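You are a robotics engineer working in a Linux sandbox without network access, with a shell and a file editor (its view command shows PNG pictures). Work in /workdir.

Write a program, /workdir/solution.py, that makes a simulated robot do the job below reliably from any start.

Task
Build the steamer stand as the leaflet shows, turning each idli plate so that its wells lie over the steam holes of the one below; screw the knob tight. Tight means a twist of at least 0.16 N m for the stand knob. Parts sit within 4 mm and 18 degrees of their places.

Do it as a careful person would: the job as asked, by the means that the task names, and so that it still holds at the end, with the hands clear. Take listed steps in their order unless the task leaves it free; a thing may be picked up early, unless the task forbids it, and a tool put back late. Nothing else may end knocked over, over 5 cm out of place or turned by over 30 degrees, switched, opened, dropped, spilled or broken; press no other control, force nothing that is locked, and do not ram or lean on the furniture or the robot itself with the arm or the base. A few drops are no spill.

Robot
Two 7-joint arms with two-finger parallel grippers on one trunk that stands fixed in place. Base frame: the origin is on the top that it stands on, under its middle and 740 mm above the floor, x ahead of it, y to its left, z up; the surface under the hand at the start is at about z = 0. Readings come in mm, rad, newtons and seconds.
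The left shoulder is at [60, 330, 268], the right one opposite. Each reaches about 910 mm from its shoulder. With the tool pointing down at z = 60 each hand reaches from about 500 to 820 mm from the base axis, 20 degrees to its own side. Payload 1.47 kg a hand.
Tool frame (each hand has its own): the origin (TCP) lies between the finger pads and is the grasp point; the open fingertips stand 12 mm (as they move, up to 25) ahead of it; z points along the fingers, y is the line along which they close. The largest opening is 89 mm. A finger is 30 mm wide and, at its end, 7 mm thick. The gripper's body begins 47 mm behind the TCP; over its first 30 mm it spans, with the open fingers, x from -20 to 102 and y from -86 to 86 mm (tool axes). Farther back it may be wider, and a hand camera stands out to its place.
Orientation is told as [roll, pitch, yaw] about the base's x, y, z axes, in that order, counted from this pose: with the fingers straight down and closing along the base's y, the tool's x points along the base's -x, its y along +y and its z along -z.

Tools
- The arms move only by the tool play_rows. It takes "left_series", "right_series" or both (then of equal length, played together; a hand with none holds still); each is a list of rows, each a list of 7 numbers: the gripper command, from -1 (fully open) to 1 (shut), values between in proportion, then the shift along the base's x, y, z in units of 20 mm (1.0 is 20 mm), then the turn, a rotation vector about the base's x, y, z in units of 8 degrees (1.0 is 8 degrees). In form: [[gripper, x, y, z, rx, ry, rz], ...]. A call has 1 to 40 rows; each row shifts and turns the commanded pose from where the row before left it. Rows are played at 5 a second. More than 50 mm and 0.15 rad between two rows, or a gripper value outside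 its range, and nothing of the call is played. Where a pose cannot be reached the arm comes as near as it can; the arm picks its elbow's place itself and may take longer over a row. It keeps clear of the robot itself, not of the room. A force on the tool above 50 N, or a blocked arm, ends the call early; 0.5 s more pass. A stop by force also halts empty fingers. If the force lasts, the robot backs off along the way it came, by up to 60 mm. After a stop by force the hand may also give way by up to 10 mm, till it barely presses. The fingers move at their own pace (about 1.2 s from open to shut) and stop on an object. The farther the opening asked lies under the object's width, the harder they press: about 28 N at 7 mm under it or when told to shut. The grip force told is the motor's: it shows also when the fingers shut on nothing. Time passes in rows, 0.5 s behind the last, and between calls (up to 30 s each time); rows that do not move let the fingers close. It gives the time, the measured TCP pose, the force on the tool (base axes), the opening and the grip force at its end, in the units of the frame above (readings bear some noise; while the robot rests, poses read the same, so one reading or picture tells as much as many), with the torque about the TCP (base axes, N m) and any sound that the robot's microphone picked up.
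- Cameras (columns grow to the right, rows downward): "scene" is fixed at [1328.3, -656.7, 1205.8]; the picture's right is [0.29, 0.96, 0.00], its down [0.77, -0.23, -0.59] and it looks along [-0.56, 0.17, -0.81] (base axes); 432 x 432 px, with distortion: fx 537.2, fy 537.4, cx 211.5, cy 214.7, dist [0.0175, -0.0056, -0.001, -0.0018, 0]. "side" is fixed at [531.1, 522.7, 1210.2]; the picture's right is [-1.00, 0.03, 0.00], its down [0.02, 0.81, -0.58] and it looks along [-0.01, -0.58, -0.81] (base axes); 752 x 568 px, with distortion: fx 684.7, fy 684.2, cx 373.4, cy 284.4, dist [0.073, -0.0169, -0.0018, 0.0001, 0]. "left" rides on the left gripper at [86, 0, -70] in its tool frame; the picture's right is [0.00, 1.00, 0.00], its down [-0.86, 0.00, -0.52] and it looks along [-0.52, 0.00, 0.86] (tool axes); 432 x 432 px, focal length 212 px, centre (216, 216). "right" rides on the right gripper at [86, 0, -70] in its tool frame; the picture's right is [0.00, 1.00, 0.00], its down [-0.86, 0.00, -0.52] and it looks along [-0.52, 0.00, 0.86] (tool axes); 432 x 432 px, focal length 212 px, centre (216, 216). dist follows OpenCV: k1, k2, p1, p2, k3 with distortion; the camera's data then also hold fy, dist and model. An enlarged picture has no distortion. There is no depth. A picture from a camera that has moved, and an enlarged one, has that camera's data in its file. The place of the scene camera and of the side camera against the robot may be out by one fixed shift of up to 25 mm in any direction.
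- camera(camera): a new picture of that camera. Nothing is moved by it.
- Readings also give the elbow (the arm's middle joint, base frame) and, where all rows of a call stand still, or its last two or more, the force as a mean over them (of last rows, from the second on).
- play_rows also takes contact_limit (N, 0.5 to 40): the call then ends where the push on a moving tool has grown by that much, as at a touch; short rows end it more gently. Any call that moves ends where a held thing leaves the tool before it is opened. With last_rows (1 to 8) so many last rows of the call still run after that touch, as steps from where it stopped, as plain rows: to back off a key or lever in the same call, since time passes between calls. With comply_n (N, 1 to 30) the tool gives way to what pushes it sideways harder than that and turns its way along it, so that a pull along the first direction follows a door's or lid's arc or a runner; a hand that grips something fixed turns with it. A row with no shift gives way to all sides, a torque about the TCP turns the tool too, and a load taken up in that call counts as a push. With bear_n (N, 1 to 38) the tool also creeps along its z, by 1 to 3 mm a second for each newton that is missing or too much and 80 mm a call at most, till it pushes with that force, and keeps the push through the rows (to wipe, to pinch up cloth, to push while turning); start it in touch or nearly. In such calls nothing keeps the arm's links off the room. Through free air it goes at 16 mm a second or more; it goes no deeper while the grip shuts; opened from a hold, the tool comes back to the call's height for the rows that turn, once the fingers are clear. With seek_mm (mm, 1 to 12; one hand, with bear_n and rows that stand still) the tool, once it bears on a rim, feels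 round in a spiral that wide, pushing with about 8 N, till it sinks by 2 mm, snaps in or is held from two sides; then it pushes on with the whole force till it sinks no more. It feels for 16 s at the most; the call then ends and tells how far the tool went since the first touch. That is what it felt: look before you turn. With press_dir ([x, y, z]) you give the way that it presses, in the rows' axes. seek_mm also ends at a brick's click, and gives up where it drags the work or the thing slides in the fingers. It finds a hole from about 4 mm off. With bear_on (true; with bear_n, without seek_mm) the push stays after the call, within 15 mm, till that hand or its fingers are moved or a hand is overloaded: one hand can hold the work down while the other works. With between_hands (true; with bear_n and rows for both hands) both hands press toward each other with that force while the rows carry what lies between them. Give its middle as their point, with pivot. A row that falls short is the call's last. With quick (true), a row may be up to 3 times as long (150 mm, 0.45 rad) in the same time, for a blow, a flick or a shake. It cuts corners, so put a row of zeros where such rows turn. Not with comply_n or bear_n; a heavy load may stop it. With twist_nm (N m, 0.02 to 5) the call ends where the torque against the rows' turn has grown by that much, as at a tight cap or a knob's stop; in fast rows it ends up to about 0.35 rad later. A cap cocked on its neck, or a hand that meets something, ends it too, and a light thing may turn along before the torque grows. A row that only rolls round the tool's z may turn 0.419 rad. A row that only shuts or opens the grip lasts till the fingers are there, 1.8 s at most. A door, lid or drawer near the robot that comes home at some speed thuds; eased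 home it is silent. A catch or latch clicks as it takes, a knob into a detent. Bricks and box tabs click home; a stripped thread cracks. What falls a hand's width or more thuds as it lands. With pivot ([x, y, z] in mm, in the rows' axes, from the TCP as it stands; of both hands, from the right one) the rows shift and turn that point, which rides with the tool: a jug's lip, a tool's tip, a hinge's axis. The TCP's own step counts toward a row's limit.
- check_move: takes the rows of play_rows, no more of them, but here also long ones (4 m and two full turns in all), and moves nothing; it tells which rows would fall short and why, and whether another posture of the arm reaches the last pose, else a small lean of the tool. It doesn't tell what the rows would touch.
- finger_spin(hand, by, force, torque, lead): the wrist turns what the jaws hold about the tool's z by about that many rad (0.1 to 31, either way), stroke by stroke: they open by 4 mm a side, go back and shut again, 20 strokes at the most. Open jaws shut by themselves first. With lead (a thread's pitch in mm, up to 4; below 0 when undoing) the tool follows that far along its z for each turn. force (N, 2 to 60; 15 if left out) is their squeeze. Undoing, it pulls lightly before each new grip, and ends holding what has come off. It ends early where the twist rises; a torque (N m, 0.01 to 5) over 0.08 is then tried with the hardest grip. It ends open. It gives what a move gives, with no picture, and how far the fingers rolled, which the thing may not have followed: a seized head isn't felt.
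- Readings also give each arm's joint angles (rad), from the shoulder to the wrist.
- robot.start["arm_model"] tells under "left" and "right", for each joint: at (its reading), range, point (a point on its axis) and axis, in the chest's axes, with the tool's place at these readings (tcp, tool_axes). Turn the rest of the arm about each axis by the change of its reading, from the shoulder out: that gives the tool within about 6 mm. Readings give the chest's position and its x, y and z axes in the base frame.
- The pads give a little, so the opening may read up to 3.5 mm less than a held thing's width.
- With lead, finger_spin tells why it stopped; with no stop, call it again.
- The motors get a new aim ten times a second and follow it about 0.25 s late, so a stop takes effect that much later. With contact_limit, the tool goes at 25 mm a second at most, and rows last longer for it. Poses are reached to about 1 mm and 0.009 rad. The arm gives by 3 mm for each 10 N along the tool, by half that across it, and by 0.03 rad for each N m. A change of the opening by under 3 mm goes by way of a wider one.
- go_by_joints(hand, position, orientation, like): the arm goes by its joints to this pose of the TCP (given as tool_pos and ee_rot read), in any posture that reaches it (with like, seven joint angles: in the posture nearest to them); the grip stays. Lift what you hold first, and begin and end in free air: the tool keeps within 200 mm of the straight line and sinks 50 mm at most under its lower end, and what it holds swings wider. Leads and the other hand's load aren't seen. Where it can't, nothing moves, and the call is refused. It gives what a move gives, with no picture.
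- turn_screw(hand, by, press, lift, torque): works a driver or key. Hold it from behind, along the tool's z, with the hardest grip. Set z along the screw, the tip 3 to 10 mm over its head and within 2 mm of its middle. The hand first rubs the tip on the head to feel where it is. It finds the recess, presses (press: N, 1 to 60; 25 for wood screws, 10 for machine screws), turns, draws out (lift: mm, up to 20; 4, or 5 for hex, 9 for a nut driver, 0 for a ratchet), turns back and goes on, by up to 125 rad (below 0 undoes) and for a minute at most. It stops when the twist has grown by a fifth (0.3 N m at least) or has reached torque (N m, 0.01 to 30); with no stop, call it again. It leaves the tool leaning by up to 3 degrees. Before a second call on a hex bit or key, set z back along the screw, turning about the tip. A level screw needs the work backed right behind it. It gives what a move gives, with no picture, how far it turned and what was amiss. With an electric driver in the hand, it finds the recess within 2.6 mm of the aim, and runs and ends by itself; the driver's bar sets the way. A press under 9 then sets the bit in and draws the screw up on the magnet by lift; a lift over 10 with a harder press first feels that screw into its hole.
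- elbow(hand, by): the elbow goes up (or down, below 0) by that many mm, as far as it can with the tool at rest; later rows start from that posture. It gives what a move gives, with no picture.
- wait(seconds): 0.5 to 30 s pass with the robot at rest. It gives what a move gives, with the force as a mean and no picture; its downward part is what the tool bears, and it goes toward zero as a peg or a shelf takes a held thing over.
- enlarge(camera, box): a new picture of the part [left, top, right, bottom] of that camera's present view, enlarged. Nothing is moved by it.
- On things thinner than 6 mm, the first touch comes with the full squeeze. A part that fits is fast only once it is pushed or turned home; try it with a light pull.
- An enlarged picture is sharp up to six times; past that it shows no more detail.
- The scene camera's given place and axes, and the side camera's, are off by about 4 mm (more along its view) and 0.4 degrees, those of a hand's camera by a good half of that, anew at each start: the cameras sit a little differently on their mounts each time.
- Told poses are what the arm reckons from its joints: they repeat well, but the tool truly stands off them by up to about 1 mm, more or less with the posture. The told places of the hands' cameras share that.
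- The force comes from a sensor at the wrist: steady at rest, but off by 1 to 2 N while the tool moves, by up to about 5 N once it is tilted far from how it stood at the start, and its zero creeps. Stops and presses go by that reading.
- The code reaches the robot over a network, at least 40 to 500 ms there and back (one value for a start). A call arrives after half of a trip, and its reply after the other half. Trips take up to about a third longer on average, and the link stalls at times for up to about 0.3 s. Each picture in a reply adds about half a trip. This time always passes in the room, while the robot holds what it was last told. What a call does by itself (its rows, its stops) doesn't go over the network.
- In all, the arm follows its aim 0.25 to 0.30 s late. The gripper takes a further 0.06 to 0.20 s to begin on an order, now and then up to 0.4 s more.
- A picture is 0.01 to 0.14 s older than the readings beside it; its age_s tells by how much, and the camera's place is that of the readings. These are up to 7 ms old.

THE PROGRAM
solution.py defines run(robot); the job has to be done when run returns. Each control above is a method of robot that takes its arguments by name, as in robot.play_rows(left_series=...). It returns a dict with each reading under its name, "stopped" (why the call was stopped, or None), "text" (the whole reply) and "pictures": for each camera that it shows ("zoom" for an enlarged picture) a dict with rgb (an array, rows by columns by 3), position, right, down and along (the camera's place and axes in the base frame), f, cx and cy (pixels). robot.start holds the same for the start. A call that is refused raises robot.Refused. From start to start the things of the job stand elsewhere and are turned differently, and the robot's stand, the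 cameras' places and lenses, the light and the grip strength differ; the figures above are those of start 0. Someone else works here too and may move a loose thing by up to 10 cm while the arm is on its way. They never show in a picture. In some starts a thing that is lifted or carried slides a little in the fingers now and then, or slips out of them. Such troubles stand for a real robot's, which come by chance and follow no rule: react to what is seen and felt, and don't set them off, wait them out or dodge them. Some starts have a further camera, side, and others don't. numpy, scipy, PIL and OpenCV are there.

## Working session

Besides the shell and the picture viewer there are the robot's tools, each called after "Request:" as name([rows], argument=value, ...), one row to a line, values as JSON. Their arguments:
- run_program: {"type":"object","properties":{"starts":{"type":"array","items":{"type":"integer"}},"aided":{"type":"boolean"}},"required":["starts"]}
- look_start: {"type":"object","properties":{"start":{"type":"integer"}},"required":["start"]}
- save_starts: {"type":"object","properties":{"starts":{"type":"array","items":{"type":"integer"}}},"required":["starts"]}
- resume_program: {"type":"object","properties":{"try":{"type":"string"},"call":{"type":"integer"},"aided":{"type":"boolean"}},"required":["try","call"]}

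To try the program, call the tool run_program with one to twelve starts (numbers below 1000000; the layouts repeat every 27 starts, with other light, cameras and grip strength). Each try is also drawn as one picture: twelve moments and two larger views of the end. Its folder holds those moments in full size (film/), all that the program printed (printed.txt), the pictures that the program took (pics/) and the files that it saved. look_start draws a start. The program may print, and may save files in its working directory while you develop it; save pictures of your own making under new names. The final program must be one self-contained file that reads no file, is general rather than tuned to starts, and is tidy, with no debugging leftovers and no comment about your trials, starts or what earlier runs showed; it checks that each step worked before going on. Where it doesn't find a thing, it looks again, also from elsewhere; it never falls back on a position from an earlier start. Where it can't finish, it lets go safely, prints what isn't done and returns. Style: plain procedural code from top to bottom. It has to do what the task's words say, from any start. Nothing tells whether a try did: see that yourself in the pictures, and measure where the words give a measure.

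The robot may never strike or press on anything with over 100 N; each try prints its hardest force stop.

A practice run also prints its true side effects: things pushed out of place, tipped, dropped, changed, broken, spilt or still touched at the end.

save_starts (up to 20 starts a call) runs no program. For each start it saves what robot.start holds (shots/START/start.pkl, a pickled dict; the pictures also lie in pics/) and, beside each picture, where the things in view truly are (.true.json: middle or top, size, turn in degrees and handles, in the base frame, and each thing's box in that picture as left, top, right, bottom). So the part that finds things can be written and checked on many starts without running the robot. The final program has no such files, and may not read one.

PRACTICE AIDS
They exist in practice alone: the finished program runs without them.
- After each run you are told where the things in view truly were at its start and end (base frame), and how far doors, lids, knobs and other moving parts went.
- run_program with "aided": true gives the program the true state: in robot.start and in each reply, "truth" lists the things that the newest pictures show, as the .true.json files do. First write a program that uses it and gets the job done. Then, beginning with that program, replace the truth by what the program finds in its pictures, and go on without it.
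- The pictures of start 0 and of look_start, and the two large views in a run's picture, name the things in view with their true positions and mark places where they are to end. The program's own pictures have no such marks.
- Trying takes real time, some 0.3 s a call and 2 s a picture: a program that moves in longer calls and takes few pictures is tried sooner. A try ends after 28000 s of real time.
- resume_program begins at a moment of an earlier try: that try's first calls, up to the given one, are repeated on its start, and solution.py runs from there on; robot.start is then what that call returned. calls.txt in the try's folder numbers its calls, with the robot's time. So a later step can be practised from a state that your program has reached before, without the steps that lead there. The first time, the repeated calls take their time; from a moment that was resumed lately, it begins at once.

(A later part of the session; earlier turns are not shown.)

```bash
cd /workdir && sed -n 1081,1563p solution.py
```

```text
            found = settled(job, view, found)
    if found["score"] > least:
        thing.update(found)
    return found["score"] > least


def is_holding(job):
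    """Whether the fingers still have their part; forgets it if not."""
    held = job["held"]
    if held is not None and not GRIPPED[held["kind"]][0] < job["opening"] < GRIPPED[held["kind"]][1]:
        job["held"] = None
    return job["held"] is not None


def held_in(view, held, rolls, pitches, spins):
    """The pose in the hand that best explains the view, if the part may have turned by so much between the pads."""
    disc = held["kind"] in DISCS
    turns = [about(X, roll) @ about(Y, pitch) @ about(Z, spin) for roll in rolls for pitch in pitches for spin in spins]
    guesses = [from_tool(view["pose"], {**held, "pos": PINCH + turn @ (held["pos"] - PINCH), "rot": turn @ held["rot"]})
               for turn in turns]
    guesses = [from_tool(view["pose"], held), *matches(view, edge_field(view), guesses, 12)[:7]]
    slack = ([3, 2, 2, 5, 5, 5 * (held["kind"] == "idli")] if disc else
             [1.5, 1, 1.5, 1, 3, 10 * (held["kind"] == "knob")])
    found = [to_tool(view["pose"], fitted([view], guess, slack, view["pose"][1])) for guess in guesses]
    # Seen from the side, a small part looks much alike at different pitches, so the smaller change is preferred.
    return max(found, key=lambda t: t["score"] - (0.1 if disc else 0.7) * np.linalg.norm(t["rot"] - held["rot"]))


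def measure_held(job):
    """Brings the pose of the part in the hand up to date, and tells whether it was seen there."""
    if not is_holding(job):
        return False
    held, job["held"] = job["held"], None
    centre = middle(from_tool(job["pose"], held))
    if held["kind"] in DISCS:
        view = look(job, centre, 75)
        found = held_in(view, held, range(-30, 13, 3), range(-21, 22, 7), [0])
        while (finer := held_in(view, found, (-3, 0, 3), (-3, 0, 3), (-4, 0, 4)))["score"] > found["score"] + 0.025:
            found = finer
    else:
        found = held_in(look(job, centre, 30), held, [0], range(-15, 16, 5), [0])
    job["held"] = found if found["score"] > 0.3 else held
    return found["score"] > 0.3


def take(job, grasp):
    """Goes down from the hovering pose, grips and comes up again; tells whether the part came along."""
    thing = grasp["thing"]
    if play(job, straight(job["pose"], grasp["near"], 20)) and lower_to(job, grasp["pose"], 4, 6) < 2:
        held = job["held"] = to_tool(job["pose"], thing)
        if held["kind"] in SPACERS and held["rot"][2, 2] > 0:
            held.update(pos=2 * middle(held) - held["pos"], rot=held["rot"] @ about(X, 180))
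        set_opening(job, 0)
    if is_holding(job):
        job["loose"] = [other for other in job["loose"] if other is not thing]
        rise(job, 45)
    else:
        job["misses"].append(grasp["pose"])
        set_opening(job, grasp["opening"])
        play(job, straight(job["pose"], grasp["near"], 10))
    hover = np.append(grasp["hover"][0][:2], max(grasp["hover"][0][2], job["pose"][0][2]))
    shift_by(job, hover - job["pose"][0], 20)
    measure_held(job)
    return is_holding(job)


def fetch(job, things, rod_length):
    """Picks up one of the things, if it can in a grip that lets it go down so much rod."""
    grasp = plan_grasp(job, things, rod_length)
    for _ in range(4):
        if grasp is None:
            break
        set_opening(job, grasp["opening"])
        if not (go(job, grasp["way"]) and look_again(job, grasp["thing"])):
            job["misses"].append(grasp["pose"])
            break
        opening, grasp = grasp["opening"], plan_grasp(job, [grasp["thing"]], rod_length, turn_cost=0.5)
        if grasp and len(straight(job["pose"], grasp["hover"], 10)) < 4:
            if grasp["opening"] != opening:
                set_opening(job, grasp["opening"])
            return take(job, grasp)
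    return False


# ---------------------------------------------------------------- putting a part down

def let_go(job, lift):
    """Opens the fingers a little and takes the hand up."""
    set_opening(job, job["opening"] + 12)
    job["held"] = None
    rise(job, lift)


def pad_corners(job):
    return box_corners(gripper_boxes(job["opening"])[:4]).reshape(-1, 3)


def resting_grip(job):
    """The tool's turn and height over the floor at which the held part rests: upright, if the hand allows it."""
    axis = DOWN @ job["held"]["rot"][:, 2]
    for direction in (Z, unit(axis * [1, 1, 0])):
        tool = turned(swing(axis, direction)) @ DOWN
        part = -(skin(job["held"]) @ tool[2]).min()
        hand = 1.5 - (box_corners(gripper_boxes(job["opening"])) @ tool[2]).min()
        if hand < part + 4 or job["held"]["kind"] in DISCS:
            break
    return tool, max(part, hand)


def set_down(job):
    """Puts the held part on the freest place of a board."""
    held, points = job["held"], obstacles(job)
    tool, height = resting_grip(job)
    others, reach = points[points[:, 2] > BOARD_TOP + 0.5], BOARD_HALF - RADIUS[held["kind"]] - 20
    places = [board["pos"] + board["rot"] @ [x, y, BOARD_TOP + height] for board in job["boards"]
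              for x in np.linspace(-reach, reach, 8) for y in np.linspace(-reach, reach, 8)]
    places.sort(key=lambda p: abs(apart(p, job["shoulder"]) - 470) / 5 - min(apart(others, p).min(), 150))
    rots = sorted((about(Z, spin) @ tool for spin in range(0, 360, 20)), key=lambda rot: -np.sum(rot * job["pose"][1]))
    for place in [p for p in places if apart(others, p).min() > RADIUS[held["kind"]] + 10][:12]:
        for rot in rots:
            pos = place - rot @ middle(held) * [1, 1, 0]
            hover, near = (pos + 70 * Z, rot), (pos + 4 * Z, rot)
            way = way_down(job, hover, straight(hover, (pos + 2 * Z, rot)), points,
                           gripper_boxes(job["opening"] + 12), 7)
            if way:
                if go(job, way) and measure_held(job):
                    if lower_to(job, near, 5, 5) < 2:
                        lower_to(job, (pos - 3 * Z, rot), 1, 2.5)
                    if is_holding(job):
                        job["loose"].append({**from_tool(job["pose"], job["held"]), "floor": BOARD_TOP})
                    let_go(job, 80)
                return


def sighting_poses(job, spin):
    """Two poses, turned as for threading, from which the camera sees the rod's tip past the held part."""
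    held = job["held"]
    across = (about(Z, spin) @ held["rot"].T)[:, 1]
    back = 20 + 35 * max(0, held["rot"][0, 2])
    offsets = [(-20, -108, 32), (-90, -10, 32)] if held["kind"] in DISCS else [(-back - 20, 45, 60), (-back, -38, 30)]
    return [pose_that_puts(held, tip_of(job) + about(Z, heading(across) + 90) @ offset, about(Z, spin))
            for offset in offsets]


def wanted_spins(job, kind):
    """The turns about the rod in which a part may go on: a plate's wells go over the steam holes below."""
    below = [thing for thing in job["stack"] if thing["kind"] == "idli"]
    if kind == "idli" and below:
        return heading(below[-1]["rot"][:, 0]) + np.array([60, 180, 300])
    return np.arange(0, 360, 15)


def release_pose(job, spin):
    """The pose in which the held part is on its seat, or as near as the hand can take it."""
    pos, rot = pose_that_puts(job["held"], seat_of(job), about(Z, spin))
    points, boxes = np.vstack([skin(thing) for thing in job["stack"][-2:]]), gripper_boxes(job["opening"] + 12)
    lift = max(0, 1 - ((pad_corners(job) - job["held"]["pos"]) @ rot[2]).min())
    while lift < 20 and hand_clearance(job, points, (pos + lift * Z, rot), boxes[4:]) < 4:
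        lift += 2
    return pos + lift * Z, rot


def plan_threading(job):
    """The turn about the rod at which the held part goes on, and a way to above the rod, or None."""
    held, seat, points = job["held"], seat_of(job), obstacles(job)
    if held["kind"] not in DISCS and not can_thread(held["kind"], held["pos"], held["rot"][:, 2], 0):
        return None

    def cost(spin):
        yaw = heading((about(Z, spin) @ held["rot"].T)[:, 0])
        return (abs(wrapped(yaw - heading(job["pose"][1][:, 0]))) +
                3 * max(0, abs(wrapped(yaw - heading(seat - job["shoulder"]))) - 130))

    for spin in sorted(wanted_spins(job, held["kind"]), key=cost):
        first, second = sighting_poses(job, spin)
        entry = pose_that_puts(held, tip_of(job) + 20 * Z, about(Z, spin))
        poses = straight(first, second) + straight(second, entry)
        if held["kind"] == "knob":
            poses += [pose_that_puts(held, tip_of(job), about(Z, spin - turn))
                      for turn in range(0, FIRST_STROKE + 20, 15)]
        else:
            poses += straight(entry, release_pose(job, spin))
        way = way_down(job, first, poses, points, gripper_boxes(job["opening"] + 12), 0.9)
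        if way:
            return spin, way
    return None


def sight_rod(job, spin):
    """Measures the rod's tip from both sighting poses, and tells whether it was about where expected."""
    views, tips = [], []
    for pose in sighting_poses(job, spin):
        if views and not play(job, straight(job["pose"], pose)):
            return False
        views.append(look(job, tip_of(job), 26))
        rod = rod_in(views[-1], job["stack"][0]["pos"], 12)
        if rod["score"] < 0.45:
            return False
        tips.append(rod["pos"] + ROD_TOP * Z)
    tip = crossing(views, tips)
    if abs(tip[2] - tip_of(job)[2]) > 4:
        return False
    put_stack(job, tip)
    return True


def held_height(job):
    return from_tool(job["pose"], job["held"])["pos"][2]


def thread(job, spin, offset):
    """Feels the held part onto the rod's tip; backs off and tells so if it did not go on."""
    depth = 3.5 if job["held"]["kind"] == "knob" else 7
    pos, rot = pose_that_puts(job["held"], tip_of(job) + offset, about(Z, spin))
    if play(job, straight(job["pose"], (pos + 18 * Z, rot))) and lower_to(job, (pos + 3 * Z, rot), 4, 4) < 2:
        lower_to(job, (pos - depth * Z, rot), 1.2, 6)
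        if measure_held(job) and held_height(job) < tip_of(job)[2] - 0.6 * depth:
            return True
    rise(job, 15)
    return False


def slide_down(job, spin):
    """Takes the threaded part down the rod and lets it go on its seat; lifts it off again if it sticks."""
    pos, rot = job["pose"]
    end = pos + Z * (from_tool(release_pose(job, spin), job["held"])["pos"][2] - held_height(job))
    if lower_to(job, (end + 6 * Z, rot), 5, 8) < 3:
        for limit in (2.5, 4):
            if is_holding(job) and job["pose"][0][2] > end[2] + 2:
                lower_to(job, (end - 3 * Z, rot), 1, limit)
    seated = job["pose"][0][2] < end[2] + 3.5 or (measure_held(job) and held_height(job) < seat_of(job)[2] + 5)
    if seated or not is_holding(job):
        let_go(job, pos[2] + 35 - job["pose"][0][2])
    else:
        rise(job)


def wind(job, degrees, step, **options):
    """Turns the hand clockwise, seen from above, and gives the reply."""
    count = int(abs(degrees) / step) + 1
    rows = [row(job["grip"], turn=-Z * np.radians(degrees / count))] * count
    return note(job, job["robot"].play_rows(right_series=rows, **options))


def start_knob(job):
    """Turns the knob far enough for its thread to take, and lets it go."""
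    wind(job, FIRST_STROKE, 8.3, bear_n=5, twist_nm=0.12, pivot=(tip_of(job) - job["pose"][0]).tolist())
    let_go(job, 50)


def put_on_rod(job):
    """Tries to get the held part onto the rod and home, aiming a little aside once it has missed twice."""
    for offset in [np.zeros(3), np.zeros(3), *circle(1.8, 0, 4)]:
        plan = plan_threading(job) if is_holding(job) else None
        if plan is None:
            return
        spin, way = plan
        if not (go(job, way) and is_holding(job)):
            rise(job)
        elif sight_rod(job, spin):
            if measure_held(job) and thread(job, spin, offset):
                return start_knob(job) if job["held"]["kind"] == "knob" else slide_down(job, spin)
        elif is_holding(job):
            find_stand(job)


def knob_in(view, pos):
    """The upright knob that best explains the view near a place."""
    guesses = [thing_at("knob", pos, about(Z, yaw)) for yaw in range(0, LOBE, 5)]
    return best(fitted([view], guess, [3, 3, 5, 0, 0, 5]) for guess in matches(view, edge_field(view), guesses, 14)[:3])


def part_on_seat(job, kind):
    """The part of this kind that a new view shows on top of the stack, or None."""
    if kind == "knob":
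        knob = knob_in(look(job, tip_of(job) + 7 * Z, 45), tip_of(job) - 6 * Z)
        return knob if knob["score"] > 0.42 and apart(knob["pos"], seat_of(job)) < 10 else None
    rod = rod_in(look(job, tip_of(job), 26), job["stack"][0]["pos"], 12)
    if rod["score"] > 0.5:
        put_stack(job, rod["pos"])
    seat = seat_of(job)
    if kind in DISCS:
        rim = seat + RIM_HEIGHT[kind] * Z
        part = disc_in(look(job, rim, 85), rim, 8, [kind])
    else:
        view = look(job, seat + LENGTH[kind] / 2 * Z, 40)
        part = best(fitted([view], thing_at(kind, seat + z * Z), [1, 1, 1, 0, 0, 0]) for z in (0, -1.5, 1.5))
    return part if part["score"] > 0.5 and np.linalg.norm(part["pos"] - seat) < 4.5 else None


def inspect(job, kind):
    """Looks from up to three sides whether the part now sits on the stand, and counts it if it sits right."""
    bearing = heading(seat_of(job) - job["shoulder"])
    yaws = sorted(bearing + np.array([90, 180, 270]), key=lambda yaw: -hand_rot(yaw)[:, 1] @ job["pose"][1][:, 1])
    for yaw in yaws:
        eye = seat_of(job) + about(Z, yaw) @ [-130, 0, max(335 - seat_of(job)[2], 170)]
        part = part_on_seat(job, kind) if travel(job, pose_for_eye(eye, hand_rot(yaw, -18))) else None
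        if part:
            turned_right = abs(wrapped(wanted_spins(job, kind) - heading(part["rot"][:, 0]))).min() < 9
            job["stack" if turned_right else "loose"].append(part)
            return


# ---------------------------------------------------------------- screwing the knob tight

def sight_knob(job, yaw):
    """Measures the knob on the rod from two opposite sides, and tells whether it was seen from both."""
    knob = job["stack"][-1]
    views = [look(job, middle(knob), 45) for turn in (180, 0)
             if travel(job, (knob["pos"] + 80 * Z, hand_rot(yaw - turn)))]
    found = [knob_in(view, knob["pos"]) for view in views]
    if sum(thing["score"] > 0.4 for thing in found) < 2:
        return False
    pos = crossing(views, [thing["pos"] + 20 * Z for thing in found]) - 20 * Z
    put_stack(job, pos)
    knob.update(pos=pos, rot=found[1]["rot"])
    return True


def knob_gap(job):
    """How far the knob is above the spacer under it."""
    return job["stack"][-1]["pos"][2] + LENGTH["knob"] - seat_of(job)[2]


def grip_knob(job):
    set_opening(job, 0)
    return GRIPPED["knob"][0] < job["opening"] < GRIPPED["knob"][1]


def stroke(job):
    """Grips the knob, turns it, lets go and winds back; tells whether it ran freely all the way."""
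    knob, before = job["stack"][-1], job["joints"][6]
    # The push keeps the stand from turning along.
    free = grip_knob(job) and not wind(job, STROKE, 8.3, bear_n=6, twist_nm=0.09)["stopped"]
    done = np.degrees(job["joints"][6] - before)
    knob["pos"] = knob["pos"] - PITCH * done / 360 * Z
    set_opening(job, KNOB_OPENING)
    wind(job, -LOBE * round(done / LOBE), 23)
    shift_by(job, knob["pos"] + KNOB_GRIP - job["pose"][0])
    return free


def twist_home(job):
    """Turns the knob on in small steps and gives the twist that it then bears."""
    idle, height, twist = job["robot"].wait(seconds=0.5)["right_ft_torque"][2], job["pose"][0][2], 0.0
    if grip_knob(job):
        for _ in range(25):
            twist = wind(job, 4, 1.5, bear_n=8)["right_ft_torque"][2] - idle
            # Fingers that slide down the knob must stop short of the top plate.
            if twist > 1.45 * TIGHT or job["pose"][0][2] < height - 8:
                break
    return twist


def tighten(job):
    """Screws the knob down and tight, and tells whether it measures so."""
    knob = job["stack"][-1]
    yaw = heading(knob["pos"] - job["shoulder"]) + STROKE / 2 - 180
    set_opening(job, KNOB_OPENING)
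    for aside in (0, -25, -50, 0):
        if not sight_knob(job, yaw + aside):
            continue
        pos, rot = knob["pos"] + KNOB_GRIP, hand_rot(yaw + wrapped(heading(knob["rot"][:, 0]) + LOBE / 2 - yaw, LOBE))
        twist = 0.0
        if play(job, straight(job["pose"], (pos + 25 * Z, rot))) and lower_to(job, (pos, rot), 4, 5) < 2:
            for _ in range(10):
                if not stroke(job):
                    break
            if knob_gap(job) < 4:
                twist = twist_home(job)
        set_opening(job, KNOB_OPENING)
        rise(job, 60)
        if twist > 1.2 * TIGHT and sight_knob(job, yaw + aside) and knob_gap(job) < 4:
            print(f"The knob is tight, at {twist:.2f} N m.")
            return True
    return False


# ---------------------------------------------------------------- the job

def look_round(job):
    """Finds the stand and the loose parts anew, with an empty hand."""
    rise(job)
    set_opening(job, 89)
    find_stand(job)
    survey(job)


def hemmed_in(job):
    """The small parts that could no longer be gripped once the next disc is on the stand."""
    seat, things = seat_of(job), []
    for thing in job["loose"]:
        if thing["kind"] not in DISCS and apart(thing["pos"], seat) < 180:
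            leeway = 6 * unit((thing["pos"] - seat) * [1, 1, 0])
            stack = job["stack"] + [thing_at("pan", seat + leeway + z * Z) for z in (-8, 4)]
            if plan_grasp({**job, "stack": stack}, [thing], 0) is None:
                things.append(thing)
    return things


def make_room(job):
    """Moves away the small parts that the next disc would hem in."""
    for _ in range(4):
        things = hemmed_in(job)
        if not things or is_holding(job):
            return
        if fetch(job, things, 0):
            set_down(job)
        else:
            look_round(job)


def add_part(job, kind):
    """Gets a part of this kind onto the stand, and tells whether it did."""
    count = len(job["stack"])
    for _ in range(8):
        rod_length = tip_of(job)[2] - seat_of(job)[2]
        rise(job)
        fetched = not is_holding(job) and fetch(job, [t for t in job["loose"] if t["kind"] == kind], rod_length)
        ready = fetched and plan_threading(job) is not None
        if ready:
            put_on_rod(job)
        if is_holding(job):
            set_down(job)
        if is_holding(job):
            return False
        if ready:
            inspect(job, kind)
        if len(job["stack"]) > count:
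            return True
        if missing_kinds(job) or not fetched:
            look_round(job)
    return False


def build(job):
    """Does the job and gives the steps that are left undone."""
    for viewpoints in (VIEWPOINTS[::-1], OTHER_VIEWPOINTS):
        if len(job["boards"]) < 2 or not job["leaflets"]:
            find_fixtures(job, viewpoints)
    if not any(find_stand(job) and calibrate(job) for _ in range(3)):
        return ["finding the stand, and all that follows"]
    survey(job)
    for kind in ORDER[1:]:
        if kind in DISCS:
            make_room(job)
        if not add_part(job, kind):
            return [f"putting on the {NAMES[kind]}" for kind in ORDER[len(job["stack"]):]]
    return [] if tighten(job) else ["screwing the knob tight"]


def withdraw(job):
    """Puts down what the hand still holds, and takes the hand clear."""
    rise(job)
    if is_holding(job) and visit(job, VIEWPOINTS[1]):
        set_down(job)
    if is_holding(job):
        lower_to(job, (job["pose"][0] * [1, 1, 0], job["pose"][1]), 5, 3)
        let_go(job, 80)
    visit(job, VIEWPOINTS[0])


def begin(robot):
    """Raises both hands, parks the left one and returns the state of the job."""
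    job = {"robot": robot, "arm": arm_of(robot.start), "lens": robot.start["pictures"]["right"],
           "mount": np.zeros(6), "gains": np.ones(3), "bias": np.zeros(3), "grip": -1.0, "held": None,
           "boards": [], "leaflets": [], "loose": [], "stack": [], "misses": [], "failed_surveys": 0}
    job["shoulder"] = job["arm"]["points"][0]
    left, right = np.array(robot.start["left_tool_pos"]), np.array(robot.start["right_tool_pos"])
    note(job, robot.play_rows(
        left_series=[row(-1, Z * (340 - left[2]) / 4)] * 4 + [row(-1, (380 - left) * [1, 1, 0] / 12, 0.05 * Z)] * 12,
        right_series=[row(-1, Z * (350 - right[2]) / 4)] * 4 + [row(-1)] * 12))
    return job


def run(robot):
    job = begin(robot)
    try:
        undone = build(job)
    except robot.Refused as refusal:
        undone = [f"all after part {len(job['stack'])} of {len(ORDER)}, since the robot refused a call ({refusal})"]
    withdraw(job)
    print("Not done: " + "; ".join(undone) + "." if undone else "The steamer stand is built.")
```

Request:
run_program(starts=[222,223,224,225,226,227,228,229,230,231,232,233], aided=false)

```text
start 222: the program ran to its end; ended at 789 s after 479 calls; force stops 0; side effects: none; picture: runs/031_start222/film.png
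truly, at the start (base frame, mm): steamer stand middle [610.0, -264.0, 107.0], turned -39.0 degrees; dhokla pan middle [880.0, -544.0, 23.0], turned 178.0 degrees; short spacer middle [728.0, -570.0, 19.0], turned 96.0 degrees; dhokla pan middle [664.0, -727.0, 21.0], turned 63.0 degrees; long spacer middle [826.0, -379.0, 13.0], turned -68.0 degrees; idli plate middle [560.0, -525.0, 24.0], turned 173.0 degrees; long spacer middle [682.0, -305.0, 8.0], turned 44.0 degrees; idli plate middle [391.0, -302.0, 24.0], turned -135.0 degrees; long spacer middle [468.0, -380.0, 13.0], turned -123.0 degrees; idli plate middle [183.0, -149.0, 24.0], turned 135.0 degrees; long spacer middle [221.0, -275.0, 25.0], turned 34.0 degrees; idli plate middle [278.0, 17.0, 22.0], turned -123.0 degrees; short spacer middle [518.0, -131.0, 19.0], turned 90.0 degrees; stand knob middle [378.0, -447.0, 13.0], turned -59.0 degrees; steamer stand leaflet middle [282.0, -567.0, 133.0], turned 132.0 degrees; plate board middle [331.0, -164.0, 6.0], turned 132.0 degrees
truly, at the end (base frame, mm): steamer stand middle [612.0, -263.0, 107.0], turned -42.0 degrees; dhokla pan middle [613.0, -264.0, 61.0], turned 174.0 degrees; short spacer middle [612.0, -264.0, 193.0], turned 101.0 degrees; dhokla pan middle [612.0, -263.0, 25.0], turned 59.0 degrees; long spacer middle [612.0, -264.0, 142.0], turned -63.0 degrees; idli plate middle [612.0, -263.0, 126.0], turned 162.0 degrees; long spacer middle [612.0, -263.0, 85.0], turned 102.0 degrees; idli plate middle [612.0, -262.0, 98.0], turned -138.0 degrees; long spacer middle [612.0, -264.0, 113.0], turned -124.0 degrees; idli plate middle [612.0, -263.0, 183.0], turned 163.0 degrees; long spacer middle [612.0, -263.0, 170.0], turned 39.0 degrees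; idli plate middle [612.0, -263.0, 155.0], turned -138.0 degrees; short spacer middle [613.0, -263.0, 43.0], turned 80.0 degrees; stand knob middle [612.0, -263.0, 214.0], turned 50.0 degrees; plate board middle [331.0, -164.0, 6.0], turned 132.0 degrees
The knob is tight, at 0.27 N m.
The steamer stand is built.

start 223: the program ran to its end; ended at 906 s after 481 calls; force stops 0; side effects: none; picture: runs/031_start223/film.png
truly, at the start (base frame, mm): steamer stand middle [455.0, -425.0, 107.0], turned -49.0 degrees; dhokla pan middle [863.0, -591.0, 23.0], turned 147.0 degrees; short spacer middle [773.0, -400.0, 19.0], turned -171.0 degrees; dhokla pan middle [729.0, -734.0, 23.0], turned -141.0 degrees; long spacer middle [712.0, -466.0, 25.0], turned 123.0 degrees; idli plate middle [585.0, -543.0, 24.0], turned 140.0 degrees; long spacer middle [627.0, -310.0, 13.0], turned 136.0 degrees; idli plate middle [343.0, -279.0, 24.0], turned -175.0 degrees; long spacer middle [610.0, -338.0, 13.0], turned 48.0 degrees; idli plate middle [223.0, -159.0, 24.0], turned -130.0 degrees; long spacer middle [612.0, -230.0, 13.0], turned 51.0 degrees; idli plate middle [368.0, -18.0, 24.0], turned 29.0 degrees; short spacer middle [694.0, -248.0, 7.0], turned -46.0 degrees; stand knob middle [561.0, -201.0, 17.0], turned 46.0 degrees; steamer stand leaflet middle [259.0, -580.0, 133.0], turned 131.0 degrees; plate board middle [343.0, -159.0, 6.0], turned 135.0 degrees
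truly, at the end (base frame, mm): steamer stand middle [458.0, -425.0, 107.0], turned -50.0 degrees; dhokla pan middle [458.0, -425.0, 61.0], turned 141.0 degrees; short spacer middle [458.0, -425.0, 193.0], turned -154.0 degrees; dhokla pan middle [458.0, -425.0, 25.0], turned -141.0 degrees; long spacer middle [457.0, -425.0, 170.0], turned 129.0 degrees; idli plate middle [458.0, -425.0, 126.0], turned 89.0 degrees; long spacer middle [458.0, -426.0, 113.0], turned 149.0 degrees; idli plate middle [457.0, -425.0, 155.0], turned 150.0 degrees; long spacer middle [458.0, -425.0, 142.0], turned 44.0 degrees; idli plate middle [457.0, -425.0, 183.0], turned -150.0 degrees; long spacer middle [458.0, -425.0, 85.0], turned 43.0 degrees; idli plate middle [458.0, -425.0, 98.0], turned 29.0 degrees; short spacer middle [457.0, -425.0, 43.0], turned -54.0 degrees; stand knob middle [458.0, -425.0, 214.0], turned 119.0 degrees; plate board middle [343.0, -159.0, 6.0], turned 135.0 degrees
The knob is tight, at 0.24 N m.
The steamer stand is built.

start 224: the program ran to its end; ended at 771 s after 451 calls; force stops 0; side effects: none; picture: runs/031_start224/film.png
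truly, at the start (base frame, mm): steamer stand middle [403.0, -416.0, 107.0], turned -40.0 degrees; dhokla pan middle [842.0, -570.0, 22.0], turned -122.0 degrees; short spacer middle [595.0, -194.0, 7.0], turned -120.0 degrees; dhokla pan middle [650.0, -677.0, 23.0], turned -143.0 degrees; long spacer middle [636.0, -278.0, 8.0], turned 15.0 degrees; idli plate middle [551.0, -510.0, 24.0], turned 147.0 degrees; long spacer middle [494.0, -222.0, 13.0], turned -78.0 degrees; idli plate middle [302.0, -247.0, 24.0], turned -176.0 degrees; long spacer middle [738.0, -305.0, 13.0], turned 41.0 degrees; idli plate middle [185.0, -124.0, 24.0], turned -131.0 degrees; long spacer middle [450.0, -274.0, 13.0], turned -43.0 degrees; idli plate middle [308.0, -7.0, 24.0], turned 159.0 degrees; short spacer middle [458.0, -97.0, 19.0], turned -102.0 degrees; stand knob middle [607.0, -372.0, 25.0], turned 174.0 degrees; plate board middle [305.0, -127.0, 6.0], turned 134.0 degrees; steamer stand leaflet middle [304.0, -624.0, 133.0], turned 131.0 degrees
truly, at the end (base frame, mm): steamer stand middle [402.0, -417.0, 107.0], turned -41.0 degrees; dhokla pan middle [402.0, -418.0, 61.0], turned -122.0 degrees; short spacer middle [403.0, -417.0, 193.0], turned -121.0 degrees; dhokla pan middle [402.0, -418.0, 25.0], turned -143.0 degrees; long spacer middle [403.0, -417.0, 170.0], turned 88.0 degrees; idli plate middle [403.0, -417.0, 126.0], turned 103.0 degrees; long spacer middle [402.0, -417.0, 113.0], turned -72.0 degrees; idli plate middle [402.0, -417.0, 155.0], turned 163.0 degrees; long spacer middle [402.0, -417.0, 142.0], turned 47.0 degrees; idli plate middle [403.0, -417.0, 183.0], turned -137.0 degrees; long spacer middle [403.0, -417.0, 85.0], turned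 -37.0 degrees; idli plate middle [402.0, -417.0, 98.0], turned 163.0 degrees; short spacer middle [402.0, -417.0, 43.0], turned -123.0 degrees; stand knob middle [402.0, -417.0, 214.0], turned -125.0 degrees; plate board middle [305.0, -127.0, 6.0], turned 134.0 degrees
The knob is tight, at 0.25 N m.
The steamer stand is built.

start 225: the program ran to its end; ended at 931 s after 858 calls; force stops 0; side effects: none; picture: runs/031_start225/film.png
truly, at the start (base frame, mm): steamer stand middle [488.0, -297.0, 107.0], turned -153.0 degrees; dhokla pan middle [890.0, -514.0, 23.0], turned -52.0 degrees; short spacer middle [759.0, -399.0, 19.0], turned 162.0 degrees; dhokla pan middle [739.0, -663.0, 23.0], turned -75.0 degrees; long spacer middle [552.0, -192.0, 13.0], turned -65.0 degrees; idli plate middle [600.0, -502.0, 24.0], turned -173.0 degrees; long spacer middle [697.0, -168.0, 13.0], turned 153.0 degrees; idli plate middle [263.0, -196.0, 24.0], turned -52.0 degrees; long spacer middle [525.0, -81.0, 25.0], turned -43.0 degrees; idli plate middle [159.0, -53.0, 24.0], turned -138.0 degrees; long spacer middle [621.0, -163.0, 13.0], turned 5.0 degrees; idli plate middle [375.0, 50.0, 24.0], turned 127.0 degrees; short spacer middle [649.0, -250.0, 7.0], turned 143.0 degrees; stand knob middle [740.0, -219.0, 13.0], turned 27.0 degrees; steamer stand leaflet middle [323.0, -556.0, 133.0], turned 139.0 degrees; plate board middle [314.0, -78.0, 6.0], turned 130.0 degrees
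truly, at the end (base frame, mm): steamer stand middle [487.0, -299.0, 107.0], turned -154.0 degrees; dhokla pan middle [488.0, -300.0, 61.0], turned -57.0 degrees; short spacer middle [759.0, -399.0, 19.0], turned 162.0 degrees; dhokla pan middle [487.0, -300.0, 25.0], turned -75.0 degrees; long spacer middle [488.0, -299.0, 85.0], turned -57.0 degrees; idli plate middle [488.0, -299.0, 98.0], turned -179.0 degrees; long spacer middle [487.0, -300.0, 170.0], turned 151.0 degrees; idli plate middle [487.0, -299.0, 155.0], turned -56.0 degrees; long spacer middle [488.0, -299.0, 142.0], turned -40.0 degrees; idli plate middle [470.0, -394.0, 66.0], turned -178.0 degrees; long spacer middle [488.0, -299.0, 114.0], turned 1.0 degrees; idli plate middle [487.0, -300.0, 126.0], turned 125.0 degrees; short spacer middle [488.0, -300.0, 43.0], turned 136.0 degrees; stand knob middle [740.0, -219.0, 13.0], turned 27.0 degrees; steamer stand leaflet middle [323.0, -556.0, 133.0], turned 139.0 degrees; plate board middle [314.0, -78.0, 6.0], turned 130.0 degrees
Not done: putting on the idli plate; putting on the short spacer; putting on the knob.

start 226: the program ran to its end; ended at 751 s after 459 calls; force stops 0; side effects: none; picture: runs/031_start226/film.png
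truly, at the start (base frame, mm): steamer stand middle [550.0, -265.0, 107.0], turned 139.0 degrees; dhokla pan middle [863.0, -444.0, 23.0], turned 12.0 degrees; short spacer middle [731.0, -260.0, 19.0], turned -86.0 degrees; dhokla pan middle [727.0, -625.0, 23.0], turned 59.0 degrees; long spacer middle [643.0, -167.0, 13.0], turned 124.0 degrees; idli plate middle [568.0, -486.0, 24.0], turned 135.0 degrees; long spacer middle [533.0, -100.0, 25.0], turned -63.0 degrees; idli plate middle [347.0, -233.0, 24.0], turned 143.0 degrees; long spacer middle [582.0, -159.0, 13.0], turned -91.0 degrees; idli plate middle [227.0, -86.0, 24.0], turned -130.0 degrees; long spacer middle [525.0, 14.0, 8.0], turned 144.0 degrees; idli plate middle [387.0, 33.0, 24.0], turned 139.0 degrees; short spacer middle [490.0, -120.0, 19.0], turned -77.0 degrees; stand knob middle [489.0, -396.0, 13.0], turned -34.0 degrees; steamer stand leaflet middle [335.0, -566.0, 133.0], turned 143.0 degrees; plate board middle [348.0, -86.0, 6.0], turned 135.0 degrees
truly, at the end (base frame, mm): steamer stand middle [552.0, -266.0, 107.0], turned 121.0 degrees; dhokla pan middle [552.0, -267.0, 61.0], turned -7.0 degrees; short spacer middle [552.0, -267.0, 193.0], turned -125.0 degrees; dhokla pan middle [552.0, -267.0, 25.0], turned 41.0 degrees; long spacer middle [553.0, -266.0, 113.0], turned 96.0 degrees; idli plate middle [553.0, -267.0, 98.0], turned 116.0 degrees; long spacer middle [552.0, -267.0, 142.0], turned -95.0 degrees; idli plate middle [552.0, -267.0, 183.0], turned 176.0 degrees; long spacer middle [553.0, -265.0, 85.0], turned -117.0 degrees; idli plate middle [552.0, -267.0, 155.0], turned -124.0 degrees; long spacer middle [552.0, -267.0, 170.0], turned 58.0 degrees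; idli plate middle [553.0, -266.0, 126.0], turned 56.0 degrees; short spacer middle [553.0, -266.0, 43.0], turned -94.0 degrees; stand knob middle [552.0, -266.0, 214.0], turned -141.0 degrees; plate board middle [348.0, -86.0, 6.0], turned 135.0 degrees; steamer stand leaflet middle [335.0, -566.0, 133.0], turned 143.0 degrees
The knob is tight, at 0.26 N m.
The steamer stand is built.

start 227: the program ran to its end; ended at 768 s after 483 calls; force stops 0; side effects: none; picture: runs/031_start227/film.png
truly, at the start (base frame, mm): steamer stand middle [514.0, -307.0, 107.0], turned 132.0 degrees; dhokla pan middle [876.0, -436.0, 23.0], turned 18.0 degrees; short spacer middle [697.0, -359.0, 19.0], turned -41.0 degrees; dhokla pan middle [691.0, -678.0, 22.0], turned 147.0 degrees; long spacer middle [411.0, -395.0, 13.0], turned -109.0 degrees; idli plate middle [598.0, -463.0, 24.0], turned 145.0 degrees; long spacer middle [582.0, -66.0, 13.0], turned 118.0 degrees; idli plate middle [343.0, -209.0, 24.0], turned -175.0 degrees; long spacer middle [650.0, -346.0, 25.0], turned 79.0 degrees; idli plate middle [142.0, -104.0, 24.0], turned 169.0 degrees; long spacer middle [512.0, -13.0, 13.0], turned -129.0 degrees; idli plate middle [394.0, 26.0, 24.0], turned 135.0 degrees; short spacer middle [653.0, -260.0, 7.0], turned -166.0 degrees; stand knob middle [587.0, -143.0, 13.0], turned -106.0 degrees; plate board middle [343.0, -88.0, 6.0], turned 135.0 degrees; steamer stand leaflet middle [301.0, -563.0, 133.0], turned 142.0 degrees
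truly, at the end (base frame, mm): steamer stand middle [516.0, -306.0, 107.0], turned 130.0 degrees; dhokla pan middle [516.0, -306.0, 61.0], turned 16.0 degrees; short spacer middle [517.0, -306.0, 43.0], turned -46.0 degrees; dhokla pan middle [517.0, -307.0, 25.0], turned 148.0 degrees; long spacer middle [516.0, -307.0, 85.0], turned -133.0 degrees; idli plate middle [517.0, -306.0, 98.0], turned 148.0 degrees; long spacer middle [517.0, -306.0, 142.0], turned 104.0 degrees; idli plate middle [516.0, -307.0, 155.0], turned 148.0 degrees; long spacer middle [516.0, -306.0, 113.0], turned 76.0 degrees; idli plate middle [516.0, -307.0, 183.0], turned -152.0 degrees; long spacer middle [517.0, -307.0, 170.0], turned -137.0 degrees; idli plate middle [516.0, -307.0, 126.0], turned 88.0 degrees; short spacer middle [516.0, -306.0, 193.0], turned -176.0 degrees; stand knob middle [516.0, -306.0, 214.0], turned 30.0 degrees; plate board middle [343.0, -88.0, 6.0], turned 135.0 degrees; steamer stand leaflet middle [301.0, -563.0, 133.0], turned 142.0 degrees
The knob is tight, at 0.24 N m.
The steamer stand is built.

start 228: the program ran to its end; ended at 802 s after 548 calls; force stops 0; side effects: none; picture: runs/031_start228/film.png
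truly, at the start (base frame, mm): steamer stand middle [516.0, -373.0, 107.0], turned 133.0 degrees; dhokla pan middle [873.0, -545.0, 23.0], turned -101.0 degrees; short spacer middle [787.0, -347.0, 8.0], turned 120.0 degrees; dhokla pan middle [722.0, -684.0, 23.0], turned -129.0 degrees; long spacer middle [689.0, -429.0, 25.0], turned 37.0 degrees; idli plate middle [607.0, -519.0, 24.0], turned -118.0 degrees; long spacer middle [507.0, -198.0, 25.0], turned -44.0 degrees; idli plate middle [336.0, -278.0, 24.0], turned -136.0 degrees; long spacer middle [671.0, -210.0, 13.0], turned 158.0 degrees; idli plate middle [133.0, -174.0, 24.0], turned 161.0 degrees; long spacer middle [417.0, -415.0, 13.0], turned 69.0 degrees; idli plate middle [317.0, 27.0, 24.0], turned -113.0 degrees; short spacer middle [653.0, -288.0, 7.0], turned 126.0 degrees; stand knob middle [383.0, -123.0, 25.0], turned -39.0 degrees; steamer stand leaflet middle [296.0, -610.0, 133.0], turned 133.0 degrees; plate board middle [324.0, -157.0, 6.0], turned 135.0 degrees
truly, at the end (base frame, mm): steamer stand middle [517.0, -375.0, 107.0], turned 131.0 degrees; dhokla pan middle [517.0, -375.0, 61.0], turned -98.0 degrees; short spacer middle [517.0, -375.0, 193.0], turned -137.0 degrees; dhokla pan middle [518.0, -375.0, 25.0], turned -132.0 degrees; long spacer middle [517.0, -374.0, 170.0], turned 13.0 degrees; idli plate middle [517.0, -375.0, 98.0], turned -122.0 degrees; long spacer middle [518.0, -375.0, 113.0], turned -54.0 degrees; idli plate middle [517.0, -374.0, 155.0], turned -122.0 degrees; long spacer middle [518.0, -375.0, 142.0], turned 148.0 degrees; idli plate middle [518.0, -375.0, 183.0], turned 178.0 degrees; long spacer middle [516.0, -375.0, 85.0], turned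 117.0 degrees; idli plate middle [517.0, -375.0, 126.0], turned -62.0 degrees; short spacer middle [517.0, -374.0, 43.0], turned 115.0 degrees; stand knob middle [517.0, -375.0, 214.0], turned 113.0 degrees; plate board middle [324.0, -157.0, 6.0], turned 135.0 degrees
The knob is tight, at 0.24 N m.
The steamer stand is built.

start 229: the program ran to its end; ended at 791 s after 541 calls; force stops 0; side effects: none; picture: runs/031_start229/film.png
truly, at the start (base frame, mm): steamer stand middle [520.0, -357.0, 107.0], turned 135.0 degrees; dhokla pan middle [891.0, -521.0, 23.0], turned 123.0 degrees; short spacer middle [666.0, -225.0, 7.0], turned 78.0 degrees; dhokla pan middle [706.0, -743.0, 22.0], turned 15.0 degrees; long spacer middle [702.0, -441.0, 25.0], turned 5.0 degrees; idli plate middle [602.0, -531.0, 24.0], turned 147.0 degrees; long spacer middle [605.0, -185.0, 13.0], turned 166.0 degrees; idli plate middle [316.0, -305.0, 24.0], turned 37.0 degrees; long spacer middle [627.0, -392.0, 25.0], turned 57.0 degrees; idli plate middle [223.0, -159.0, 24.0], turned -130.0 degrees; long spacer middle [591.0, -304.0, 13.0], turned 49.0 degrees; idli plate middle [311.0, 18.0, 23.0], turned 4.0 degrees; short spacer middle [424.0, -390.0, 7.0], turned -133.0 degrees; stand knob middle [712.0, -312.0, 25.0], turned 24.0 degrees; steamer stand leaflet middle [305.0, -626.0, 133.0], turned 147.0 degrees; plate board middle [343.0, -159.0, 6.0], turned 135.0 degrees
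truly, at the end (base frame, mm): steamer stand middle [523.0, -358.0, 107.0], turned 132.0 degrees; dhokla pan middle [523.0, -358.0, 61.0], turned 122.0 degrees; short spacer middle [524.0, -358.0, 193.0], turned 68.0 degrees; dhokla pan middle [523.0, -359.0, 25.0], turned 17.0 degrees; long spacer middle [523.0, -359.0, 170.0], turned 176.0 degrees; idli plate middle [524.0, -358.0, 98.0], turned 148.0 degrees; long spacer middle [524.0, -358.0, 142.0], turned 150.0 degrees; idli plate middle [523.0, -359.0, 155.0], turned 28.0 degrees; long spacer middle [524.0, -359.0, 113.0], turned 62.0 degrees; idli plate middle [523.0, -358.0, 183.0], turned -152.0 degrees; long spacer middle [524.0, -358.0, 85.0], turned 44.0 degrees; idli plate middle [523.0, -358.0, 126.0], turned -32.0 degrees; short spacer middle [523.0, -358.0, 43.0], turned -128.0 degrees; stand knob middle [523.0, -358.0, 214.0], turned -99.0 degrees; plate board middle [343.0, -159.0, 6.0], turned 135.0 degrees
The knob is tight, at 0.27 N m.
The steamer stand is built.

start 230: the program ran to its end; ended at 797 s after 448 calls; force stops 0; side effects: none; picture: runs/031_start230/film.png
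truly, at the start (base frame, mm): steamer stand middle [472.0, -335.0, 107.0], turned 49.0 degrees; dhokla pan middle [898.0, -533.0, 21.0], turned -48.0 degrees; short spacer middle [559.0, -170.0, 7.0], turned 167.0 degrees; dhokla pan middle [700.0, -677.0, 23.0], turned 169.0 degrees; long spacer middle [383.0, -432.0, 13.0], turned 2.0 degrees; idli plate middle [567.0, -498.0, 24.0], turned 146.0 degrees; long spacer middle [525.0, -255.0, 13.0], turned 77.0 degrees; idli plate middle [281.0, -284.0, 24.0], turned -48.0 degrees; long spacer middle [693.0, -328.0, 25.0], turned 159.0 degrees; idli plate middle [110.0, -128.0, 24.0], turned -1.0 degrees; long spacer middle [612.0, -313.0, 13.0], turned -94.0 degrees; idli plate middle [328.0, 19.0, 24.0], turned 145.0 degrees; short spacer middle [615.0, -259.0, 7.0], turned -93.0 degrees; stand knob middle [646.0, -197.0, 13.0], turned 126.0 degrees; steamer stand leaflet middle [345.0, -630.0, 133.0], turned 135.0 degrees; plate board middle [291.0, -118.0, 6.0], turned 133.0 degrees
truly, at the end (base frame, mm): steamer stand middle [474.0, -334.0, 107.0], turned 46.0 degrees; dhokla pan middle [475.0, -333.0, 61.0], turned -50.0 degrees; short spacer middle [475.0, -334.0, 193.0], turned 172.0 degrees; dhokla pan middle [475.0, -333.0, 25.0], turned 168.0 degrees; long spacer middle [475.0, -334.0, 113.0], turned 11.0 degrees; idli plate middle [475.0, -334.0, 98.0], turned 148.0 degrees; long spacer middle [475.0, -333.0, 85.0], turned 66.0 degrees; idli plate middle [475.0, -334.0, 183.0], turned -32.0 degrees; long spacer middle [474.0, -333.0, 170.0], turned 163.0 degrees; idli plate middle [475.0, -334.0, 155.0], turned 28.0 degrees; long spacer middle [474.0, -334.0, 142.0], turned -104.0 degrees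; idli plate middle [475.0, -333.0, 126.0], turned -153.0 degrees; short spacer middle [475.0, -333.0, 43.0], turned -102.0 degrees; stand knob middle [474.0, -334.0, 214.0], turned -160.0 degrees; plate board middle [291.0, -118.0, 6.0], turned 133.0 degrees
The knob is tight, at 0.29 N m.
The steamer stand is built.

start 231: the program ran to its end; ended at 711 s after 448 calls; force stops 0; side effects: none; picture: runs/031_start231/film.png
truly, at the start (base frame, mm): steamer stand middle [507.0, -293.0, 107.0], turned 124.0 degrees; dhokla pan middle [814.0, -550.0, 23.0], turned 162.0 degrees; short spacer middle [651.0, -306.0, 19.0], turned 76.0 degrees; dhokla pan middle [707.0, -704.0, 23.0], turned -137.0 degrees; long spacer middle [536.0, -95.0, 13.0], turned 150.0 degrees; idli plate middle [605.0, -457.0, 24.0], turned 123.0 degrees; long spacer middle [595.0, -203.0, 13.0], turned 90.0 degrees; idli plate middle [281.0, -248.0, 24.0], turned 36.0 degrees; long spacer middle [648.0, -190.0, 13.0], turned 19.0 degrees; idli plate middle [108.0, -149.0, 23.0], turned 102.0 degrees; long spacer middle [407.0, -105.0, 25.0], turned -177.0 degrees; idli plate middle [257.0, -20.0, 24.0], turned -146.0 degrees; short spacer middle [388.0, -353.0, 7.0], turned -63.0 degrees; stand knob middle [462.0, -93.0, 25.0], turned 87.0 degrees; steamer stand leaflet middle [281.0, -521.0, 133.0], turned 135.0 degrees; plate board middle [308.0, -124.0, 6.0], turned 135.0 degrees
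truly, at the end (base frame, mm): steamer stand middle [509.0, -295.0, 107.0], turned 124.0 degrees; dhokla pan middle [509.0, -295.0, 61.0], turned 161.0 degrees; short spacer middle [509.0, -295.0, 193.0], turned 83.0 degrees; dhokla pan middle [509.0, -294.0, 25.0], turned -134.0 degrees; long spacer middle [509.0, -295.0, 170.0], turned 160.0 degrees; idli plate middle [509.0, -295.0, 98.0], turned 120.0 degrees; long spacer middle [509.0, -294.0, 85.0], turned 98.0 degrees; idli plate middle [508.0, -295.0, 155.0], turned 1.0 degrees; long spacer middle [509.0, -294.0, 113.0], turned 31.0 degrees; idli plate middle [509.0, -295.0, 183.0], turned 61.0 degrees; long spacer middle [509.0, -295.0, 142.0], turned 177.0 degrees; idli plate middle [509.0, -294.0, 126.0], turned -180.0 degrees; short spacer middle [509.0, -295.0, 43.0], turned -43.0 degrees; stand knob middle [509.0, -295.0, 214.0], turned -48.0 degrees; plate board middle [308.0, -124.0, 6.0], turned 135.0 degrees; steamer stand leaflet middle [281.0, -521.0, 133.0], turned 135.0 degrees
The knob is tight, at 0.26 N m.
The steamer stand is built.

start 232: the program ran to its end; ended at 942 s after 485 calls; force stops 0; side effects: none; picture: runs/031_start232/film.png
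truly, at the start (base frame, mm): steamer stand middle [551.0, -327.0, 107.0], turned 140.0 degrees; dhokla pan middle [880.0, -519.0, 23.0], turned 28.0 degrees; short spacer middle [776.0, -344.0, 7.0], turned 153.0 degrees; dhokla pan middle [739.0, -709.0, 23.0], turned -156.0 degrees; long spacer middle [677.0, -417.0, 25.0], turned -178.0 degrees; idli plate middle [598.0, -534.0, 24.0], turned 145.0 degrees; long spacer middle [588.0, -227.0, 13.0], turned -49.0 degrees; idli plate middle [343.0, -279.0, 24.0], turned -175.0 degrees; long spacer middle [475.0, -116.0, 25.0], turned 135.0 degrees; idli plate middle [150.0, -198.0, 21.0], turned 32.0 degrees; long spacer middle [296.0, -140.0, 25.0], turned -159.0 degrees; idli plate middle [328.0, -20.0, 24.0], turned -33.0 degrees; short spacer middle [724.0, -287.0, 7.0], turned -148.0 degrees; stand knob middle [445.0, -455.0, 13.0], turned -54.0 degrees; steamer stand leaflet middle [346.0, -599.0, 133.0], turned 131.0 degrees; plate board middle [343.0, -159.0, 6.0], turned 135.0 degrees
truly, at the end (base frame, mm): steamer stand middle [553.0, -326.0, 107.0], turned 138.0 degrees; dhokla pan middle [554.0, -326.0, 61.0], turned 27.0 degrees; short spacer middle [553.0, -327.0, 193.0], turned 148.0 degrees; dhokla pan middle [553.0, -326.0, 25.0], turned -158.0 degrees; long spacer middle [554.0, -326.0, 113.0], turned 172.0 degrees; idli plate middle [554.0, -326.0, 155.0], turned -153.0 degrees; long spacer middle [554.0, -326.0, 85.0], turned -59.0 degrees; idli plate middle [554.0, -327.0, 126.0], turned 147.0 degrees; long spacer middle [553.0, -327.0, 142.0], turned 134.0 degrees; idli plate middle [554.0, -326.0, 183.0], turned 27.0 degrees; long spacer middle [554.0, -327.0, 170.0], turned -168.0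 degrees; idli plate middle [554.0, -326.0, 98.0], turned -33.0 degrees; short spacer middle [554.0, -326.0, 43.0], turned -169.0 degrees; stand knob middle [553.0, -326.0, 214.0], turned 68.0 degrees; plate board middle [343.0, -159.0, 6.0], turned 135.0 degrees
The knob is tight, at 0.24 N m.
The steamer stand is built.

start 233: the program ran to its end; ended at 874 s after 471 calls; force stops 0; side effects: none; picture: runs/031_start233/film.png
truly, at the start (base frame, mm): steamer stand middle [528.0, -371.0, 107.0], turned 136.0 degrees; dhokla pan middle [858.0, -508.0, 23.0], turned -179.0 degrees; short spacer middle [658.0, -286.0, 7.0], turned -77.0 degrees; dhokla pan middle [723.0, -720.0, 23.0], turned 15.0 degrees; long spacer middle [650.0, -413.0, 25.0], turned 42.0 degrees; idli plate middle [601.0, -540.0, 24.0], turned 142.0 degrees; long spacer middle [467.0, -444.0, 13.0], turned 171.0 degrees; idli plate middle [347.0, -277.0, 24.0], turned -177.0 degrees; long spacer middle [656.0, -198.0, 13.0], turned 51.0 degrees; idli plate middle [232.0, -153.0, 24.0], turned -132.0 degrees; long spacer middle [646.0, -346.0, 13.0], turned 166.0 degrees; idli plate middle [351.0, 42.0, 22.0], turned 26.0 degrees; short spacer middle [491.0, -69.0, 19.0], turned 102.0 degrees; stand knob middle [566.0, -252.0, 13.0], turned 124.0 degrees; steamer stand leaflet middle [292.0, -607.0, 133.0], turned 151.0 degrees; plate board middle [352.0, -157.0, 6.0], turned 133.0 degrees
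truly, at the end (base frame, mm): steamer stand middle [529.0, -372.0, 107.0], turned 136.0 degrees; dhokla pan middle [529.0, -371.0, 61.0], turned 180.0 degrees; short spacer middle [528.0, -371.0, 43.0], turned -91.0 degrees; dhokla pan middle [528.0, -372.0, 25.0], turned 13.0 degrees; long spacer middle [529.0, -372.0, 142.0], turned 29.0 degrees; idli plate middle [528.0, -372.0, 155.0], turned 179.0 degrees; long spacer middle [529.0, -372.0, 85.0], turned -150.0 degrees; idli plate middle [529.0, -372.0, 98.0], turned 179.0 degrees; long spacer middle [528.0, -372.0, 170.0], turned 42.0 degrees; idli plate middle [529.0, -371.0, 183.0], turned -122.0 degrees; long spacer middle [529.0, -372.0, 113.0], turned 157.0 degrees; idli plate middle [529.0, -372.0, 126.0], turned -1.0 degrees; short spacer middle [529.0, -371.0, 193.0], turned 93.0 degrees; stand knob middle [529.0, -372.0, 214.0], turned 159.0 degrees; plate board middle [352.0, -157.0, 6.0], turned 133.0 degrees
The knob is tight, at 0.27 N m.
The steamer stand is built.
```

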